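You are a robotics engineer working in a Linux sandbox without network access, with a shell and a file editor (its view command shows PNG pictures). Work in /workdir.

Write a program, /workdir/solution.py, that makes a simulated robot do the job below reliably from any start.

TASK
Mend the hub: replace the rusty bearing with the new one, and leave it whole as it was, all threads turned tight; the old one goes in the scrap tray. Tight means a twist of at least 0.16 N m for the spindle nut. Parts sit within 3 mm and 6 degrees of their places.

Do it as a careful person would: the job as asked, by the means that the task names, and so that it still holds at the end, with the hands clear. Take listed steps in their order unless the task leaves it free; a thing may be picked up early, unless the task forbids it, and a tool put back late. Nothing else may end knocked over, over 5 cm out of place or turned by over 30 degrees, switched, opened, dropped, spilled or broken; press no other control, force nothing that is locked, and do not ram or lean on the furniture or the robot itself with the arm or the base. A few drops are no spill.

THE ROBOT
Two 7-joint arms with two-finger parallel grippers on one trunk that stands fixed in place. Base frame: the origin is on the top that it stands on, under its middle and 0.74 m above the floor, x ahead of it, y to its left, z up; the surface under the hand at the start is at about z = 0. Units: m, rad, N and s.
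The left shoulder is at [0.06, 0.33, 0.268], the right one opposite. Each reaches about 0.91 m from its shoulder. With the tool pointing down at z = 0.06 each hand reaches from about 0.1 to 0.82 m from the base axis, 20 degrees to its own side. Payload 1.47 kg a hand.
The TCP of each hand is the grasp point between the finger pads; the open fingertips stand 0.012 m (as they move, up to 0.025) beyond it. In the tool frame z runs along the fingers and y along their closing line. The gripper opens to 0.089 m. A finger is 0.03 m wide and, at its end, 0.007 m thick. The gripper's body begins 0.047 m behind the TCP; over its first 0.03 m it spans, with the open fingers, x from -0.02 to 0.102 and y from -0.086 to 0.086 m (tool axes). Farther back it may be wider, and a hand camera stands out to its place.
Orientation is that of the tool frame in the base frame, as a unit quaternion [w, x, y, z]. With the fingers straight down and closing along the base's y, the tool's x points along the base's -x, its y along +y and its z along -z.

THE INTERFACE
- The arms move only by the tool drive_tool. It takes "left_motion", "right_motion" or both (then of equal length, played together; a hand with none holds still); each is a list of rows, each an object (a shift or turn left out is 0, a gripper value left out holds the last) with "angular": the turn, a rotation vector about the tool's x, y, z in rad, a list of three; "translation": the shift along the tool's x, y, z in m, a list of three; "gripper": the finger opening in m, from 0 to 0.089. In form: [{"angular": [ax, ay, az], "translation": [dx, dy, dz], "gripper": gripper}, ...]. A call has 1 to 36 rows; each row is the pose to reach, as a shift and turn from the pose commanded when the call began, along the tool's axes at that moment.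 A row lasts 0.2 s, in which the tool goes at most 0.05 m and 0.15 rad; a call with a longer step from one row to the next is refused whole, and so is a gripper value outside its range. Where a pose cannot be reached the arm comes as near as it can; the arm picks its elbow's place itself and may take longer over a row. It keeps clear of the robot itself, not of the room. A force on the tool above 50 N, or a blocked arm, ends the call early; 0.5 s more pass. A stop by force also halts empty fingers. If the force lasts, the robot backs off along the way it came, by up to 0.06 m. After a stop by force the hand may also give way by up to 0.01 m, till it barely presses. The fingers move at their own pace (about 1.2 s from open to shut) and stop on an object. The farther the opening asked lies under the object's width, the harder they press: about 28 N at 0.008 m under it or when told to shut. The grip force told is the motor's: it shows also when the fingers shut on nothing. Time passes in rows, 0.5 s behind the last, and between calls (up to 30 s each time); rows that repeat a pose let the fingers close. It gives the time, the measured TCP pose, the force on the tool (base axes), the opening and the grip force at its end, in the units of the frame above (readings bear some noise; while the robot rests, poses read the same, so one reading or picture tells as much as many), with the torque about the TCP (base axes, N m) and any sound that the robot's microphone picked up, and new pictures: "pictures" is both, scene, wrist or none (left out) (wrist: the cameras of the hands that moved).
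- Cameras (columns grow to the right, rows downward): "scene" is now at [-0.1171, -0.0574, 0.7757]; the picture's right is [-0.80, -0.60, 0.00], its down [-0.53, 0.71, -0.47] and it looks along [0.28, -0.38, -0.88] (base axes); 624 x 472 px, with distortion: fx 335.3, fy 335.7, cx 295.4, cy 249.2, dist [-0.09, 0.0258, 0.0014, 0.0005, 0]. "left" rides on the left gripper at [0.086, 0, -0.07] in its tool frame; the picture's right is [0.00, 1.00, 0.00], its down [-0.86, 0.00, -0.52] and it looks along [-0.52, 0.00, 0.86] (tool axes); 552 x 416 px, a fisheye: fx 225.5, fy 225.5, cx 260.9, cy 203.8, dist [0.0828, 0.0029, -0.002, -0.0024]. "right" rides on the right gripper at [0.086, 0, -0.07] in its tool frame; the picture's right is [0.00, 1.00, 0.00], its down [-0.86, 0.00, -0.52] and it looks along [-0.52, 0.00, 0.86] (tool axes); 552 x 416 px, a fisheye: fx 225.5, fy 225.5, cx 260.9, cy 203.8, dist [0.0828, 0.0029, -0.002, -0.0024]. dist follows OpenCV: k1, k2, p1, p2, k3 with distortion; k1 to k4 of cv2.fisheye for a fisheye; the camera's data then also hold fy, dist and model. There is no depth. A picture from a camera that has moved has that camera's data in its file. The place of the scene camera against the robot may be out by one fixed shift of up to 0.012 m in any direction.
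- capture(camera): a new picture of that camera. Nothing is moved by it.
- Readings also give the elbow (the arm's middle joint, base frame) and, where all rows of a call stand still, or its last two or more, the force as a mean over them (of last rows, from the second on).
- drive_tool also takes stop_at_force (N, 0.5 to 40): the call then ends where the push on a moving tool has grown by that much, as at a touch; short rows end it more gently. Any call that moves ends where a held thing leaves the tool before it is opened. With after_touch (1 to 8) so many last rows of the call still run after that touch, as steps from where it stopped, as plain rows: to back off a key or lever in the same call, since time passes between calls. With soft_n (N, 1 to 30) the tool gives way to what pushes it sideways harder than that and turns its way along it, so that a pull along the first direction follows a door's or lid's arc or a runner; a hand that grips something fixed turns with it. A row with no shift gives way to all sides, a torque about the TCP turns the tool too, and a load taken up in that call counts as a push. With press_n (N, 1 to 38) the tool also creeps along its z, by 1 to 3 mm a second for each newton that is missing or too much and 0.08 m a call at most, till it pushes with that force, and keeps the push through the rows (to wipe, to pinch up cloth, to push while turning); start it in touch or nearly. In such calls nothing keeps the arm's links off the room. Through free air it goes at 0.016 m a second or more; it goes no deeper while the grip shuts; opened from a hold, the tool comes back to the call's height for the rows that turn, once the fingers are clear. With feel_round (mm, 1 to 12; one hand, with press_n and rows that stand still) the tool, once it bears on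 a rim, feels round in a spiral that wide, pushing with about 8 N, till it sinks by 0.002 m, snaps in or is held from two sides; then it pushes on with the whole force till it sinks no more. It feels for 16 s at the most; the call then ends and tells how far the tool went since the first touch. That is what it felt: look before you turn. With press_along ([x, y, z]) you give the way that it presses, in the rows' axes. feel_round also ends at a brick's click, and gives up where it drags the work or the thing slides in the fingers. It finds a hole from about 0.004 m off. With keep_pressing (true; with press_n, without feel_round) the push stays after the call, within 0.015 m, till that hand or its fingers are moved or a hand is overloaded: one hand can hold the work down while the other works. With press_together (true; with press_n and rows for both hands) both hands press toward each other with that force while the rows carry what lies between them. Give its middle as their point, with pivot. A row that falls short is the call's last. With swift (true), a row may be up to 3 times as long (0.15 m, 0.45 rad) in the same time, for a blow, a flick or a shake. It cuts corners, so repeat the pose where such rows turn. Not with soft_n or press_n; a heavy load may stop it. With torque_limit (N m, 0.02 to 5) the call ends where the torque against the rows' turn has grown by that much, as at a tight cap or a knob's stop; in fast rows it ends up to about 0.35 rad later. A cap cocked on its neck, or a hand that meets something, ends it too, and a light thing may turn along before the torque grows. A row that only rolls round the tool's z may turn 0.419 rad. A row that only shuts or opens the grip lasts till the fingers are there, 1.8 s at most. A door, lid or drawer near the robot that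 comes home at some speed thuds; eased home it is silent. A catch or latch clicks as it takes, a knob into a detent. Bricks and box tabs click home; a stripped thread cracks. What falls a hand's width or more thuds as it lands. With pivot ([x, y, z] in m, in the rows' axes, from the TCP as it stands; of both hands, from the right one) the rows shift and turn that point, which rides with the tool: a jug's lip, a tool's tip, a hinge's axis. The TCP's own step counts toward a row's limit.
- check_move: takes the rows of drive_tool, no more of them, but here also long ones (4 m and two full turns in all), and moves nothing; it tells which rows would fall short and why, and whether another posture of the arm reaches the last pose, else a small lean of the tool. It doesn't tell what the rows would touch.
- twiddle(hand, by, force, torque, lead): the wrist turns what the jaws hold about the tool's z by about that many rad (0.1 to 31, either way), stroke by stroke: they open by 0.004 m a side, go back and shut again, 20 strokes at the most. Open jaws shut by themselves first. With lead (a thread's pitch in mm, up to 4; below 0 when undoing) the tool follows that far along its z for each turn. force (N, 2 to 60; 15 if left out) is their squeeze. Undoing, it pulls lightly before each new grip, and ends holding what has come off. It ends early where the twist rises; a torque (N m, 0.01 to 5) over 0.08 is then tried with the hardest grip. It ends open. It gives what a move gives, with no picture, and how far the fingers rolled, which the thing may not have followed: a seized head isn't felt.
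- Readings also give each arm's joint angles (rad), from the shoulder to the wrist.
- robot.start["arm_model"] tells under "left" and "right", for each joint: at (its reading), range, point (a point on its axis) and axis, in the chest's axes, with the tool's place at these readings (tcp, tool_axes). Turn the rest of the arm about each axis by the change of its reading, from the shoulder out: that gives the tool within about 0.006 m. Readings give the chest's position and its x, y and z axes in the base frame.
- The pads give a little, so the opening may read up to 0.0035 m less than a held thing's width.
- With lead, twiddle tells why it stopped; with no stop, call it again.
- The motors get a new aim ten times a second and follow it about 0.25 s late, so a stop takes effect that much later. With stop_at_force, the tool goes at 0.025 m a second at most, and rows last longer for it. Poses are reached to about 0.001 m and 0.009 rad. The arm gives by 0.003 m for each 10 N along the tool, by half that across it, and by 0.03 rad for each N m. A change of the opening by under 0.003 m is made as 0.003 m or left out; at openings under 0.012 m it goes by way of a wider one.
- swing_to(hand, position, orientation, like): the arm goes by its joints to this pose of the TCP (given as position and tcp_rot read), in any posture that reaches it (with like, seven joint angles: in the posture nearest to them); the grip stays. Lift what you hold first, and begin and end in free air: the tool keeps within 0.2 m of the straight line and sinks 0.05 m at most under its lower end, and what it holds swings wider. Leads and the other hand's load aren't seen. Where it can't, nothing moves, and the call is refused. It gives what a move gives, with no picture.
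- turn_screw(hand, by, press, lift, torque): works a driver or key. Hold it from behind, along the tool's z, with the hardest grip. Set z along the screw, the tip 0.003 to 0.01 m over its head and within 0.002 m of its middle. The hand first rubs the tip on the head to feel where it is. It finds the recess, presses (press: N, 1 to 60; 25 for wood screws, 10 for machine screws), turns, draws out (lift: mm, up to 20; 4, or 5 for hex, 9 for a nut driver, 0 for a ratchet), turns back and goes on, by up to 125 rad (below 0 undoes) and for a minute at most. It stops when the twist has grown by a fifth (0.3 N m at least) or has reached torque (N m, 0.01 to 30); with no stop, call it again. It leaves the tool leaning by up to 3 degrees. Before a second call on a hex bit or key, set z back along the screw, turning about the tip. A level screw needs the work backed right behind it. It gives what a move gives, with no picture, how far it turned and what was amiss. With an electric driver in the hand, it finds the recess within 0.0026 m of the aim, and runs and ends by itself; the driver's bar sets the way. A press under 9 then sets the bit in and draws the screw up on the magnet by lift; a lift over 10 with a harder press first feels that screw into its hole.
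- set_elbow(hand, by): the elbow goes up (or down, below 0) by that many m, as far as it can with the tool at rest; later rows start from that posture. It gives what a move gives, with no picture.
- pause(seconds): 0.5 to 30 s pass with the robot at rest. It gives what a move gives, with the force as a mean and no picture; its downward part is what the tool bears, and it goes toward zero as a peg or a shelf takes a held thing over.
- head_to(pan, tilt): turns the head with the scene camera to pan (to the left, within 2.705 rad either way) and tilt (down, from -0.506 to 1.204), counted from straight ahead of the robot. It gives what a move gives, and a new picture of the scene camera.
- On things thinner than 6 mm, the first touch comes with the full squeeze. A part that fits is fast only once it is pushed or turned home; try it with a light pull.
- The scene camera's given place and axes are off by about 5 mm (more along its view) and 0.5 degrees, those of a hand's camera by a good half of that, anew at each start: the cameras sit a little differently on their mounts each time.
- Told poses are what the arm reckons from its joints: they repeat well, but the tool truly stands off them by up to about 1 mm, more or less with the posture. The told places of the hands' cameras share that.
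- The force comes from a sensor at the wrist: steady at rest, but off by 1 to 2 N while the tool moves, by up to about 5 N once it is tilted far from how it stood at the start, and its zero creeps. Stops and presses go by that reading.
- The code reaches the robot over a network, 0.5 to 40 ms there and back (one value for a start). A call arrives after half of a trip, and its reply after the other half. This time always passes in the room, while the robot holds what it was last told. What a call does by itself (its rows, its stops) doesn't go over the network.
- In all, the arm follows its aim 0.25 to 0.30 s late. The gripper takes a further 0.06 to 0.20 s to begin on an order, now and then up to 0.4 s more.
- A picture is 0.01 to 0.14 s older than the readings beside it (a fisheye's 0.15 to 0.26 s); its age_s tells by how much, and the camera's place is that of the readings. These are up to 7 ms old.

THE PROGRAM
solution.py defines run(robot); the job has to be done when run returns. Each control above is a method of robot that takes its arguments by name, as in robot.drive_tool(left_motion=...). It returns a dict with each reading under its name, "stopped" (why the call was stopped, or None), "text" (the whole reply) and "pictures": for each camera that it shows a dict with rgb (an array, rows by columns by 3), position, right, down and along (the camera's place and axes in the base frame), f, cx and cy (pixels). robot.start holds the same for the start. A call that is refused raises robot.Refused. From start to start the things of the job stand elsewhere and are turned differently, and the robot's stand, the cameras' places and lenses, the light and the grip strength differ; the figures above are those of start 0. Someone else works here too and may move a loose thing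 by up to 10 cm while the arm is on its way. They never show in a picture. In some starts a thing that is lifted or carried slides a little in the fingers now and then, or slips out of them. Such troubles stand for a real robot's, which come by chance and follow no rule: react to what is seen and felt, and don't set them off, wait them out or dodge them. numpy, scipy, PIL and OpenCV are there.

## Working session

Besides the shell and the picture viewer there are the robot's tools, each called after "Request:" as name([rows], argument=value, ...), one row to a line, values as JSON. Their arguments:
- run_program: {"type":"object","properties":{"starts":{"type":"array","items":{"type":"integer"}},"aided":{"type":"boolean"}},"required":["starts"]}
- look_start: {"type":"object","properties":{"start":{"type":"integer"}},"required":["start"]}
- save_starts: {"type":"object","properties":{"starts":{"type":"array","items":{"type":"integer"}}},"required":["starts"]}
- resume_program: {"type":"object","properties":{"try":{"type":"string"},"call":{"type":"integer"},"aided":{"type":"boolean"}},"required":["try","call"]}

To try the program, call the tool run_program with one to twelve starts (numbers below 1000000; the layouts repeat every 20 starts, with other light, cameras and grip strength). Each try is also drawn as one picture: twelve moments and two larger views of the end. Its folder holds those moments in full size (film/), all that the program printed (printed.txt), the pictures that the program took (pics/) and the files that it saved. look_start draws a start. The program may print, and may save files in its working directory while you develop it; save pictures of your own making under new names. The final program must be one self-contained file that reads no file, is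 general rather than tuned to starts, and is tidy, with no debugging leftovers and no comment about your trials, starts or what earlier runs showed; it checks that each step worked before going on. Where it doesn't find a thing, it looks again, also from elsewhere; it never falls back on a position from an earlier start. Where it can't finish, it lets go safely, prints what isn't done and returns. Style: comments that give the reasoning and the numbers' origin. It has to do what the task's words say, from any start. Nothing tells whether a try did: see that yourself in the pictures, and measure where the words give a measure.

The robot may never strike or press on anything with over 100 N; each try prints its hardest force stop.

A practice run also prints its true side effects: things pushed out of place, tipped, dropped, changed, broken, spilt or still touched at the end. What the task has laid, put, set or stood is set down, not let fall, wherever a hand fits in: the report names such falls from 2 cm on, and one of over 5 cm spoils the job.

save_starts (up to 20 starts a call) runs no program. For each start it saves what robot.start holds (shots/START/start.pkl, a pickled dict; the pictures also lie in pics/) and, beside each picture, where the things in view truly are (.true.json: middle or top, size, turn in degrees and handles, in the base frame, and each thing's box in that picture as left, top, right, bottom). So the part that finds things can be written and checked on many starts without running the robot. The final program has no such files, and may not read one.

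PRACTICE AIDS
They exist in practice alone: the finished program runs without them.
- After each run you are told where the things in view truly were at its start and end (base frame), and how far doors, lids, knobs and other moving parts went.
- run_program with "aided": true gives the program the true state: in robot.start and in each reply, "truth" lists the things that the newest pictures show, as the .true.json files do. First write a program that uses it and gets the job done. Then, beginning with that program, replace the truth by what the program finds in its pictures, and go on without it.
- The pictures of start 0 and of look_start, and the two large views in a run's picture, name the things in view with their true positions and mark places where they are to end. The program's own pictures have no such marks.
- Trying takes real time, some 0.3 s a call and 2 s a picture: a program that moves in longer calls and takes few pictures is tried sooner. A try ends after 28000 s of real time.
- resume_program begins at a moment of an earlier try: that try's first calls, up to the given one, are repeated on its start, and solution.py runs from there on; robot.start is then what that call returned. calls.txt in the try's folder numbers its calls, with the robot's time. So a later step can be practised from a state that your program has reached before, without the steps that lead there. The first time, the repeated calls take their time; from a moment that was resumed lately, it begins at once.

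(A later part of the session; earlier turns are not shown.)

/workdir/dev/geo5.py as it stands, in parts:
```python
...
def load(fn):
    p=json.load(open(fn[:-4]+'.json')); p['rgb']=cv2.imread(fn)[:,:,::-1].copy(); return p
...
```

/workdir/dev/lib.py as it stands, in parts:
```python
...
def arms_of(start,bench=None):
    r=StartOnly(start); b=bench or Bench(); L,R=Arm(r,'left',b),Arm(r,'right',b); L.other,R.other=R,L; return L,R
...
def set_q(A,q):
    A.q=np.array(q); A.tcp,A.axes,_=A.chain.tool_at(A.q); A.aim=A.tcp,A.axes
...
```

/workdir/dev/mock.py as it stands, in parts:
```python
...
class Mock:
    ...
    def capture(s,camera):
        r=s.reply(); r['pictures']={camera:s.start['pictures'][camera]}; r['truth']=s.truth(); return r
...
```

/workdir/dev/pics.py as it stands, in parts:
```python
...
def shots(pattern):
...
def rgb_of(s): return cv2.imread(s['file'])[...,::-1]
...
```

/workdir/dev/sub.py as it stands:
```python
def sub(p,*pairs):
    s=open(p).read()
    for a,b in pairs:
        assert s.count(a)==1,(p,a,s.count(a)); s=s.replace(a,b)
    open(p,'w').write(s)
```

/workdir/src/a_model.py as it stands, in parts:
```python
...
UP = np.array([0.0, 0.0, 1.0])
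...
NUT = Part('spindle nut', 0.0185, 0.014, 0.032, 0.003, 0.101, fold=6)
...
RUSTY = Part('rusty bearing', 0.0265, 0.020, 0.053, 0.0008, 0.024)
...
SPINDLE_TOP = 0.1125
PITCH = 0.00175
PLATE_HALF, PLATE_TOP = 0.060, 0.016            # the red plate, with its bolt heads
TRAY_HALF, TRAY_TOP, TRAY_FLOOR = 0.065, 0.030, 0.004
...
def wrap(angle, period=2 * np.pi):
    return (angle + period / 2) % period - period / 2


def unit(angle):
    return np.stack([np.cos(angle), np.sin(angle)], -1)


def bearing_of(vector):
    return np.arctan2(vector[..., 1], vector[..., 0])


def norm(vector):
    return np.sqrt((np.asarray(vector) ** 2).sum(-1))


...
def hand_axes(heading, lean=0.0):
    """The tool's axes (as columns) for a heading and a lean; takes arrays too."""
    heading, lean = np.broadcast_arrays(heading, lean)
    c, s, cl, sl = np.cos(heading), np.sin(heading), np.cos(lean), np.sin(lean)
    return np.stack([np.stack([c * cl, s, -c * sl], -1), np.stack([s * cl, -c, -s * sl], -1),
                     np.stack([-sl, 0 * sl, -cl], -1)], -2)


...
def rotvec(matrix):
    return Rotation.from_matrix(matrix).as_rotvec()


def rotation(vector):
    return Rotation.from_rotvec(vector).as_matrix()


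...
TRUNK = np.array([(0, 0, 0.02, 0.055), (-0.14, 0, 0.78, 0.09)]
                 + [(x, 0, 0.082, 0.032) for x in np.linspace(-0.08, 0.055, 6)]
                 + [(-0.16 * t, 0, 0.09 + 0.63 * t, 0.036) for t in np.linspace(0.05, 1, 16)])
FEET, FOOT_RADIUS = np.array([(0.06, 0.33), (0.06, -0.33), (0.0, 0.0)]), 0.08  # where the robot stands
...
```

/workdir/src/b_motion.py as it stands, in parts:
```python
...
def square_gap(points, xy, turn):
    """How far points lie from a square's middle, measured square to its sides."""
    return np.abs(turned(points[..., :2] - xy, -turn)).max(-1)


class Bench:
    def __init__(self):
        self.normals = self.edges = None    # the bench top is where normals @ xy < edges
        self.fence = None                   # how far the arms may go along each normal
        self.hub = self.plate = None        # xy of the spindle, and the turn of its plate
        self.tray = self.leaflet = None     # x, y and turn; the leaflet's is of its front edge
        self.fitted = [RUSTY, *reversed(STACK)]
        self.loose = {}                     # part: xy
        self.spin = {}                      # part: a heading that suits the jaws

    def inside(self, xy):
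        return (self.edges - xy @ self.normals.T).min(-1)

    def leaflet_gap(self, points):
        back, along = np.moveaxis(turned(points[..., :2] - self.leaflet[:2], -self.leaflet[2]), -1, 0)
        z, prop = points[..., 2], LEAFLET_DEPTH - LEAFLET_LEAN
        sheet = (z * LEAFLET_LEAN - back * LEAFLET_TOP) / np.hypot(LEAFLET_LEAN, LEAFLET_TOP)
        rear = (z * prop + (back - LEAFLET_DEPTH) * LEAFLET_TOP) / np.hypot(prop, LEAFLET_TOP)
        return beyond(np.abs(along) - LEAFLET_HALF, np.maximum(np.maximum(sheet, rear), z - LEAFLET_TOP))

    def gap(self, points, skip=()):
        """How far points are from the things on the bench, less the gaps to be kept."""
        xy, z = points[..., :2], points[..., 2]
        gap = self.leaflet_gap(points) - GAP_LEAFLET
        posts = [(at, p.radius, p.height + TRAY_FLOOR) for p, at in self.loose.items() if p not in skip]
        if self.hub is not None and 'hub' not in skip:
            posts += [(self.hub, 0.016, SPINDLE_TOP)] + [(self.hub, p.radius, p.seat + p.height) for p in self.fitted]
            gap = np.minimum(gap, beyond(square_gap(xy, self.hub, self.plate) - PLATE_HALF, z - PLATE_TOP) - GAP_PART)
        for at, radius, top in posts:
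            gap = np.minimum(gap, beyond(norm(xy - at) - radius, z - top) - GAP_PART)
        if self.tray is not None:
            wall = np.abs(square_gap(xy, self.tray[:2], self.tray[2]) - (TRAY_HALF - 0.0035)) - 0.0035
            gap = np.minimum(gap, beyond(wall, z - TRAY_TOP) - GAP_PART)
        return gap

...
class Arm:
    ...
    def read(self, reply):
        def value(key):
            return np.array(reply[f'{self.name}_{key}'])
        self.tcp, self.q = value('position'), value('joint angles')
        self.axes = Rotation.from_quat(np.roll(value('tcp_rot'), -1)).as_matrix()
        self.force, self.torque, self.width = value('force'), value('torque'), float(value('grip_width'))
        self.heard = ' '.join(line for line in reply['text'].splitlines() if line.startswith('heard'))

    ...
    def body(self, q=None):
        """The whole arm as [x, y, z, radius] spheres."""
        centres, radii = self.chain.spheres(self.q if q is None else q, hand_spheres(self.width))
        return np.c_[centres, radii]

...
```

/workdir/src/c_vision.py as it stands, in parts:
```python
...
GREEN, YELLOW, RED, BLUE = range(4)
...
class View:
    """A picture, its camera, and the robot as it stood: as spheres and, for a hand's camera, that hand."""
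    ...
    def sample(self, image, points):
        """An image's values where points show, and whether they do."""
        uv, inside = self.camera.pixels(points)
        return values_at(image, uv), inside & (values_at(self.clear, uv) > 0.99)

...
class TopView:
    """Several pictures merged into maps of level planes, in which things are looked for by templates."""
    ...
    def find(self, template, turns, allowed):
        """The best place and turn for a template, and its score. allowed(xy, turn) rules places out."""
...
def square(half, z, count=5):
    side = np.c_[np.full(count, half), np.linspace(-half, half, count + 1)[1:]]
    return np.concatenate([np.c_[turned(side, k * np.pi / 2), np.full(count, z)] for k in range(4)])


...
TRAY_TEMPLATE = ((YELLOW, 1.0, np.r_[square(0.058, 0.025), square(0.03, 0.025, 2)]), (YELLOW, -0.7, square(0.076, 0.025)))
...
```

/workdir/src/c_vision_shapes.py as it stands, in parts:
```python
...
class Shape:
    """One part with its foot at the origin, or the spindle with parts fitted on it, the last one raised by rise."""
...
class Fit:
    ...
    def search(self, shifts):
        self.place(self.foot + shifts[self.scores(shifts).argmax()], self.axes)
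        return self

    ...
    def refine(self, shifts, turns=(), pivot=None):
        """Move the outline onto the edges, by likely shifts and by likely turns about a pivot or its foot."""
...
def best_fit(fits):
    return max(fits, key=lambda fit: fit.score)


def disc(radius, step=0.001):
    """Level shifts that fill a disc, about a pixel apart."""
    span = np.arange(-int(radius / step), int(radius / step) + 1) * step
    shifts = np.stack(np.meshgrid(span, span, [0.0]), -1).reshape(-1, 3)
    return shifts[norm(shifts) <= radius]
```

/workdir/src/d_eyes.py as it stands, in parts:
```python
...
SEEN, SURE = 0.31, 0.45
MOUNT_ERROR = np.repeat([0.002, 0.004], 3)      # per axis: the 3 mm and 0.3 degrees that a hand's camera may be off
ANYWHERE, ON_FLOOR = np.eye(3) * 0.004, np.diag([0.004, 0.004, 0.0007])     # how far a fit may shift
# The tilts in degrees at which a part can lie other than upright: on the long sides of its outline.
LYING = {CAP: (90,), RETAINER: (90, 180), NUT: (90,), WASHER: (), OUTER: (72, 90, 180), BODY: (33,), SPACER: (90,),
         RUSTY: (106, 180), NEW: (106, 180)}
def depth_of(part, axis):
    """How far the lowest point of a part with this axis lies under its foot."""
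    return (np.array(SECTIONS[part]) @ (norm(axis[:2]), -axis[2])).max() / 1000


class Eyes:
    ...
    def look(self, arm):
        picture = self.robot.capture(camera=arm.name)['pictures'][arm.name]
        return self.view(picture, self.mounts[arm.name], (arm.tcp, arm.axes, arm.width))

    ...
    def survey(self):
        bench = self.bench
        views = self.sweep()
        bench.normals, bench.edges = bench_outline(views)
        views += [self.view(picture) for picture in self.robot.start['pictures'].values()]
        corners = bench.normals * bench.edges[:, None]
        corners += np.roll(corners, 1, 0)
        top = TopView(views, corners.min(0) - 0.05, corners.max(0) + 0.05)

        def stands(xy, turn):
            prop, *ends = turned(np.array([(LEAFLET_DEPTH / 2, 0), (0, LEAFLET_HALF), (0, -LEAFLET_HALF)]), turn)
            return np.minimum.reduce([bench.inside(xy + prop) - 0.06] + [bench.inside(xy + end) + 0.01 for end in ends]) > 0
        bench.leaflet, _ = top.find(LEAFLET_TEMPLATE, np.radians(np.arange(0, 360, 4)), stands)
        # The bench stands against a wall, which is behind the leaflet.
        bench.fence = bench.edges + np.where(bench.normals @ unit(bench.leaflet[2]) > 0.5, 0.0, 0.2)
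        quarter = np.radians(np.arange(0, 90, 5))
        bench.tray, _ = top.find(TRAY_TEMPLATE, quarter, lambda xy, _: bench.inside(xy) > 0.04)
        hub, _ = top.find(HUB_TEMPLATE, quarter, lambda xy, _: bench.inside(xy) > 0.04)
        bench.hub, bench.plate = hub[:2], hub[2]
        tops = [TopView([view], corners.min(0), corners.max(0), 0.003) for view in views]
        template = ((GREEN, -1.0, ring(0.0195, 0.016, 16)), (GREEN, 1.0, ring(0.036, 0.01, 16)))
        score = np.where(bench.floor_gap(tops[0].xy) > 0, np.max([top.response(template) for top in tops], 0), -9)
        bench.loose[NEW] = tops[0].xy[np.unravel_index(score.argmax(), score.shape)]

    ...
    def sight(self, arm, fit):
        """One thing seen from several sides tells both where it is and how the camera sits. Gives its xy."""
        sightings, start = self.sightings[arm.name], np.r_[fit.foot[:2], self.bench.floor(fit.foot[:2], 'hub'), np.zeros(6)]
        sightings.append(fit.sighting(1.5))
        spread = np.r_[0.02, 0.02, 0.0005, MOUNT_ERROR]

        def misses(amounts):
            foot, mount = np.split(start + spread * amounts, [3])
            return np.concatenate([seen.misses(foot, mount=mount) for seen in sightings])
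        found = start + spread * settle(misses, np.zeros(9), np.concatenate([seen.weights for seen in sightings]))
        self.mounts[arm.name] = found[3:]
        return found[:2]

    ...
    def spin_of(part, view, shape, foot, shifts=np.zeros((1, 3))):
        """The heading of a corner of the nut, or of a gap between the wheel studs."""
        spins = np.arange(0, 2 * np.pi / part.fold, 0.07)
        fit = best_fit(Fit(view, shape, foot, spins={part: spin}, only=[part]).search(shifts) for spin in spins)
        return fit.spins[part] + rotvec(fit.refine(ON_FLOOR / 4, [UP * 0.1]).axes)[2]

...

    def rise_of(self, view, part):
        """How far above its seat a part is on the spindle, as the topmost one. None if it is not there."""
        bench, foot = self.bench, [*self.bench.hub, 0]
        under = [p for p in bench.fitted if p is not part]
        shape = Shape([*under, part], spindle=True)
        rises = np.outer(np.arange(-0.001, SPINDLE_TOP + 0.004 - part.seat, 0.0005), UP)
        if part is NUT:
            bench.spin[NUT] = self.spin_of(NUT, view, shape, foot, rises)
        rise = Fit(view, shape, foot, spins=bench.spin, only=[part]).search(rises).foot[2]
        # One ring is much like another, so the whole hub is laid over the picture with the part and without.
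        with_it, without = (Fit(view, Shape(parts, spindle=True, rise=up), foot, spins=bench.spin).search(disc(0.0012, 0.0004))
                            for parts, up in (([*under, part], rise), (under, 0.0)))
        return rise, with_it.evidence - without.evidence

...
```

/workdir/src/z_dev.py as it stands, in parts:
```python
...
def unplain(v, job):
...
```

```bash
cd /workdir && cat > /tmp/e.py <<'E'
exec(open('/workdir/dev/sub.py').read())
p='/workdir/src/d_eyes.py'; s=open(p).read()
a=s.index('    def rise_of(')
s=s[:a]+'''    def rise_of(self, arm, part):
        """How far above its seat a part is on the spindle, as the topmost one. None if it is not there."""
        bench, view, foot = self.bench, self.look(arm), [*self.bench.hub, 0]
        under = [p for p in bench.fitted if p is not part]
        shape = Shape([*under, part], spindle=True)
        rises = np.outer(np.arange(-0.001, SPINDLE_TOP + 0.004 - part.seat, 0.0005), UP)
        if part is NUT:
            bench.spin[NUT] = self.spin_of(NUT, view, shape, foot, rises)
        rise = Fit(view, shape, foot, spins=bench.spin, only=[part]).search(rises).foot[2]
        # One ring is much like another, so the whole hub is laid over the picture with the part and without.
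        # The gain is that of 20 points or more if the part is there, and mostly negative if not.
        with_it, without = (Fit(view, Shape(parts, spindle=True, rise=up), foot, spins=bench.spin).search(disc(0.0012, 0.0004))
                            for parts, up in (([*under, part], rise), (under, 0.0)))
        return rise if with_it.evidence - without.evidence > 14 else None

    # ----- the hand -----

    def check_grip(self, arm):
        """See whether the held part has slid down or tipped in the fingers, and allow for that."""
        grip, view, across = arm.grip, self.look(arm), arm.axes[:, 1]
        shape, foot, axes = Shape([grip.part]), arm.tcp + arm.axes @ grip.foot, arm.axes @ hand_axes(0.0, grip.lean).T
        pinch, spins = axes[:, 2] * (grip.part.tips + 0.004), {grip.part: 0.0}
        still = Fit(view, shape, foot, axes, spins).refine(np.eye(3) * 0.0004)
        # One picture tells a shift toward the camera badly from a slide; but parts slide along their weight.
        slides = np.outer(np.arange(-0.016, 0.012, 0.0005), UP)
        moved = best_fit(Fit(view, shape, foot + pinch - turn @ pinch, turn @ axes, spins).search(slides)
                         for turn in rotation(np.outer(np.arange(-0.36, 0.37, 0.06), across)))
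        moved.refine(np.diag([0.0004, 0.0004, 0.003]), [across * 0.05], moved.foot + moved.axes @ axes.T @ pinch)
        tilt = rotvec(moved.axes @ axes.T) @ across
        # Under a leaning hand the part shows edge-on, and its tilt is less sure.
        if moved.score > max(still.score + 0.04, SEEN) and (abs(moved.foot[2] - foot[2]) > 0.0018 or abs(tilt) > 0.05 + 0.08 * abs(grip.lean)):
            tilt *= abs(tilt) > 0.05 + 0.08 * abs(grip.lean)
            arm.grip = replace(grip, lean=grip.lean + tilt, foot=tuple((moved.foot - arm.tcp) @ arm.axes * [1, 0, 1]))

    # ----- loose things -----

    def strays(self, views, xy, reach, size, skip=()):
        """Places near xy at which pictures show something of about that size that is not known to be there."""
        bench, top = self.bench, TopView(views, xy - reach, xy + reach, 0.004)
        points = np.dstack([top.xy, np.full(top.xy.shape[:2], 0.008)])
        floor = bench.floor(top.xy)
        colour = np.select([floor == TRAY_FLOOR, floor > TRAY_FLOOR], [YELLOW, RED], GREEN)
        odd, count = np.zeros((2, *floor.shape), np.float32)
        for view in views:
            hues, shown = view.sample(view.hues, points)
            toward = (view.camera.position - points) / (view.camera.position[2] - 0.008)
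            rays = points + np.multiply.outer([0.014, 0.025, 0.04, 0.06, 0.085, 0.11, 0.17, 0.23], toward)
            shown &= bench.gap(rays, skip).min(0) > 0
            odd += shown * (np.take_along_axis(hues, colour[..., None], -1)[..., 0] < 0.3)
            count += shown
        on_top = (bench.inside(top.xy) > 0.008) & (norm(top.xy[..., None, :] - FEET).min(-1) > FOOT_RADIUS)
        share = cv2.blur(on_top * odd / np.maximum(count, 1), (int(size / top.cell) | 1,) * 2)
        places = []
        while share.max() > 0.2 and len(places) < 6:
            places.append(top.xy[np.unravel_index(share.argmax(), share.shape)])
            share[norm(top.xy - places[-1]) < 0.7 * size] = 0
        return places

    def lying_at(self, view, part, xy):
        """The best fits of a part that is near xy, however it lies."""
        shape, floor = Shape([part]), self.bench.floor(xy)
        for tilt in np.radians([0, *LYING[part]]):
            fits = []
            for heading in np.radians(np.arange(0, 360, 9)) if 0 < tilt < np.pi else [0.0]:
                axes = rotation(UP * heading) @ rotation([0, tilt, 0])
                foot = np.r_[xy - axes[:2, 2] * part.height / 2, floor + depth_of(part, axes[:, 2])]
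                fits.append(Fit(view, shape, foot, axes).search(disc(0.008 + 0.5 * part.radius, 0.0012)))
            for fit in sorted(fits, key=lambda fit: -fit.score)[:3]:
                yield fit.refine(ON_FLOOR, [UP * 0.1], fit.foot + fit.axes[:, 2] * part.height / 2)

    def spot(self, view, part):
        """Find a loose part in a hand's picture, at its place or around. Gives whether it was found."""
        bench, shape = self.bench, Shape([part])
        xy = bench.loose[part]

        def likeness(fit):
            middle = fit.foot[:2] + fit.axes[:2, 2] * part.height / 2
            taken = any(norm(middle - at) < 0.015 for other, at in bench.loose.items() if other is not part)
            return fit.likeness(part) * (not taken) - 0.02 * (fit.axes[2, 2] < 0.9)
        fit = Fit(view, shape, [*xy, bench.floor(xy)]).search(disc(0.016)).refine(ON_FLOOR)
        if likeness(fit) < SURE:
            places = self.strays([view], xy, 0.2, 2 * part.radius, skip=(part,))
            fit = max([fit, *(other for place in places for other in self.lying_at(view, part, place))], key=likeness)
        if likeness(fit) < SEEN:
            return False
        bench.tipped.pop(part, None)
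        if fit.axes[2, 2] < 0.9:
            bench.tipped[part] = fit.axes[:, 2]
        elif part.fold:
            bench.spin[part] = self.spin_of(part, view, shape, fit.foot)
            fit = Fit(view, shape, fit.foot, spins=bench.spin).refine(ON_FLOOR)
        bench.loose[part] = fit.foot[:2] + fit.axes[:2, 2] * part.height / 2
        return True

    def spot_tray(self, view):
        """Find the tray in a hand's picture, at its place or around. Gives whether it was found."""
        tray = self.bench.tray
        guess, _ = TopView([view], tray[:2] - 0.22, tray[:2] + 0.22).find(TRAY_TEMPLATE, QUARTER, lambda xy, _: True)
        fit = best_fit(Fit(view, TrayShape, [*at[:2], 0], rotation(UP * (at[2] + turn))).search(disc(0.012, 0.0012))
                       for at in (tray, guess) for turn in np.arange(-0.15, 0.16, 0.03)).refine(ON_FLOOR, [UP * 0.05])
        hues, shown = view.sample(view.hues, fit.foot + square(0.045, 0.015) @ fit.axes.T)
        if fit.score < SURE or fit.shown < 0.4 or np.mean(hues[:, YELLOW] > 0.2) < 0.3:
            return False
        self.bench.tray = np.r_[fit.foot[:2], bearing_of(fit.axes[:, 0])]
        return True

    def review(self, view, xy, skip=()):
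        """If something unknown shows near xy, someone has moved a thing: see which."""
        bench = self.bench
        if any(norm(place - xy) < 0.1 for place in self.strays([view], xy, 0.13, 0.04)):
            if norm(bench.tray[:2] - xy) < 0.27:
                self.spot_tray(view)
            for part in [p for p, at in bench.loose.items() if norm(at - xy) < 0.2 and p not in skip]:
                self.spot(view, part)
'''
open(p,'w').write(s)
sub(p,("        quarter = np.radians(np.arange(0, 90, 5))\n",""),("TRAY_TEMPLATE, quarter","TRAY_TEMPLATE, QUARTER"),("HUB_TEMPLATE, quarter","HUB_TEMPLATE, QUARTER"),
("ANYWHERE, ON_FLOOR =","QUARTER = np.radians(np.arange(0, 90, 5))       # the turns that a square thing can have\nANYWHERE, ON_FLOOR ="),
("        picture = self.robot.capture(","        # A picture is up to 0.26 s old, so the hand must have been still for that long.\n        arm.read(self.robot.pause(seconds=0.5))\n        picture = self.robot.capture("),
("start = self.sightings[arm.name], np.r_[fit.foot[:2], self.bench.floor(fit.foot[:2], 'hub'), np.zeros(6)]","start = self.sightings[arm.name], np.r_[fit.foot[:2], np.zeros(7)]"),
)
sub('/workdir/src/b_motion.py',
("""        self.loose = {}                     # part: xy
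""","""        self.loose = {}                     # part: xy
        self.tipped = {}                    # part: its axis, if it does not stand upright
"""),
("""    def leaflet_gap(self, points):""","""    def floor(self, xy):
        \"\"\"The height of what a loose part would lie on.\"\"\"
        return (TRAY_FLOOR * (square_gap(xy, self.tray[:2], self.tray[2]) < TRAY_HALF)
                + PLATE_FACE * (square_gap(xy, self.hub, self.plate) < PLATE_HALF))

    def leaflet_gap(self, points):"""),
("""        posts = [(at, p.radius, p.height + TRAY_FLOOR) for p, at in self.loose.items() if p not in skip]
""","""        posts = [(at, np.hypot(p.radius, p.height / 2), max(p.height, 2 * p.radius)) if p in self.tipped
                 else (at, p.radius, p.height + TRAY_FLOOR) for p, at in self.loose.items() if p not in skip]
"""))
sub('/workdir/src/a_model.py',("PLATE_HALF, PLATE_TOP = 0.060, 0.016            # the red plate, with its bolt heads","PLATE_HALF, PLATE_FACE, PLATE_TOP = 0.060, 0.010, 0.016     # the red plate, and its bolt heads"))
E
python3 /tmp/e.py
cat > dev/f9.py <<'E'
"""spot / spot_tray / strays on logged pictures"""
exec(open('/workdir/dev/f2.py').read().rsplit('\nif __name__',1)[0])
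cal=pickle.load(open('/workdir/dev/cal.pkl','rb')); R={}
np.set_printoptions(suppress=True,linewidth=200)
def bench_of(s):
    b=Bench()
    for k,v in s['state']['bench'].items(): setattr(b,k,unplain(v,None))
    return b
def full_view(s,mount):
    L,Rr=arms_of(s['start'])
    for a in L,Rr: set_q(a,s['state'][a.name]['q']); a.width=s['state'][a.name]['width']
    return View(dict(s['cam'],rgb=rgb_of(s)),np.concatenate([TRUNK,L.body(),Rr.body()]),mount,(s['tcp'],s['axes'],s['width']))
if __name__=='__main__':
  for run,(hub,mount,hand) in cal.items():
    for s in shots(run):
        if not ({'locate','locate_tray','park'}&set(s['where'])): continue
        v=full_view(s,mount*(s['hand']==hand)); b=bench_of(s); E=Eyes(None,[],b); t0=time.time()
        if 'locate_tray' in s['where']:
            t=s['truth']['scrap tray']; b.tray=b.tray+[0.05,-0.06,0.4]; ok=E.spot_tray(v)
            print(run[4:],s['call'],'tray',ok,((b.tray[:2]-t['centre'][:2])*1000).round(1),np.degrees(wrap(b.tray[2]-np.radians(t['yaw']),np.pi/2)).round(1),'%.1fs'%(time.time()-t0)); continue
        if 'locate' in s['where']:
            p=RUSTY if s['step']=='scrap' else BYNAME[s['step'].split(' ',1)[1]]; t=s['truth'].get(p)
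            if not t: continue
            b.loose[p]=np.array(t['centre'][:2])+0.06*unit(s['call']*1.0); ok=E.spot(v,p); e=(b.loose[p]-t['centre'][:2])*1000
            if not ok or norm(e)>3 or p in b.tipped or t['tilt']>1: print(run[4:],s['call'],p.name,s['hand']==hand,ok,e.round(1),b.tipped.get(p),t['tilt'],t['centre'],'%.1fs'%(time.time()-t0))
            b.loose[p]=np.array(t['centre'][:2])
        st=[((q-s['tcp'][:2])*1000).round() for q in E.strays([v],s['tcp'][:2],0.13,0.04) if norm(q-s['tcp'][:2])<0.1]
        R.setdefault(s['where'][-2],[]).append(len(st))
  print(R)
E
time python3 dev/f9.py
```

```text
Still running in the background as job /tmp/bash_jobs.1000/82f7af19de9f (pid 7161).
```

```bash
cat /tmp/bash_jobs.1000/82f7af19de9f/stdout; cat /tmp/bash_jobs.1000/82f7af19de9f/stderr | tail; ls /tmp/bash_jobs.1000/82f7af19de9f; cd /workdir; wc -l src/*.py; ls; ls dev
```

```text
pid
stderr
stdout
waiter
   284 src/a_model.py
   405 src/b_motion.py
   200 src/c_vision.py
   190 src/c_vision_shapes.py
   223 src/d_eyes.py
   513 src/e_job.py
   177 src/z_dev.py
  1992 total
__pycache__
build.sh
dev
pics
runs
shots
solution.py
src
start0
tab.py
base.py
cal.pkl
cal2.pkl
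cam.py
e1.py
e10.py
e11.py
e12.py
e13.py
e14.py
e15.py
e16.py
e2.py
e20.py
e21.py
e3.py
e4.py
e5.py
e6.py
e7.py
e8.py
e9.py
f1.py
f2.py
f3.py
f4.py
f5.py
f6.py
f7.py
f8.py
f9.py
fitik.py
geo1.py
geo2.py
geo3.py
geo4.py
geo5.py
kin.py
lib.py
links.py
log.py
m1.py
m2.py
m3.py
m4.py
mock.py
mockall.sh
mont.py
mv.py
p1.py
p2.py
p3.py
p4.py
p5.py
pics.py
ref.py
ref2.py
ref3.py
resume.py
slip.py
sub.py
t1.py
t2.py
t3.py
tables.pkl
truthworld.py
v1.py
v2.py
v3.py
v4.py
v5.py
v6.py
x1.py
x2.py
xlib.py
```

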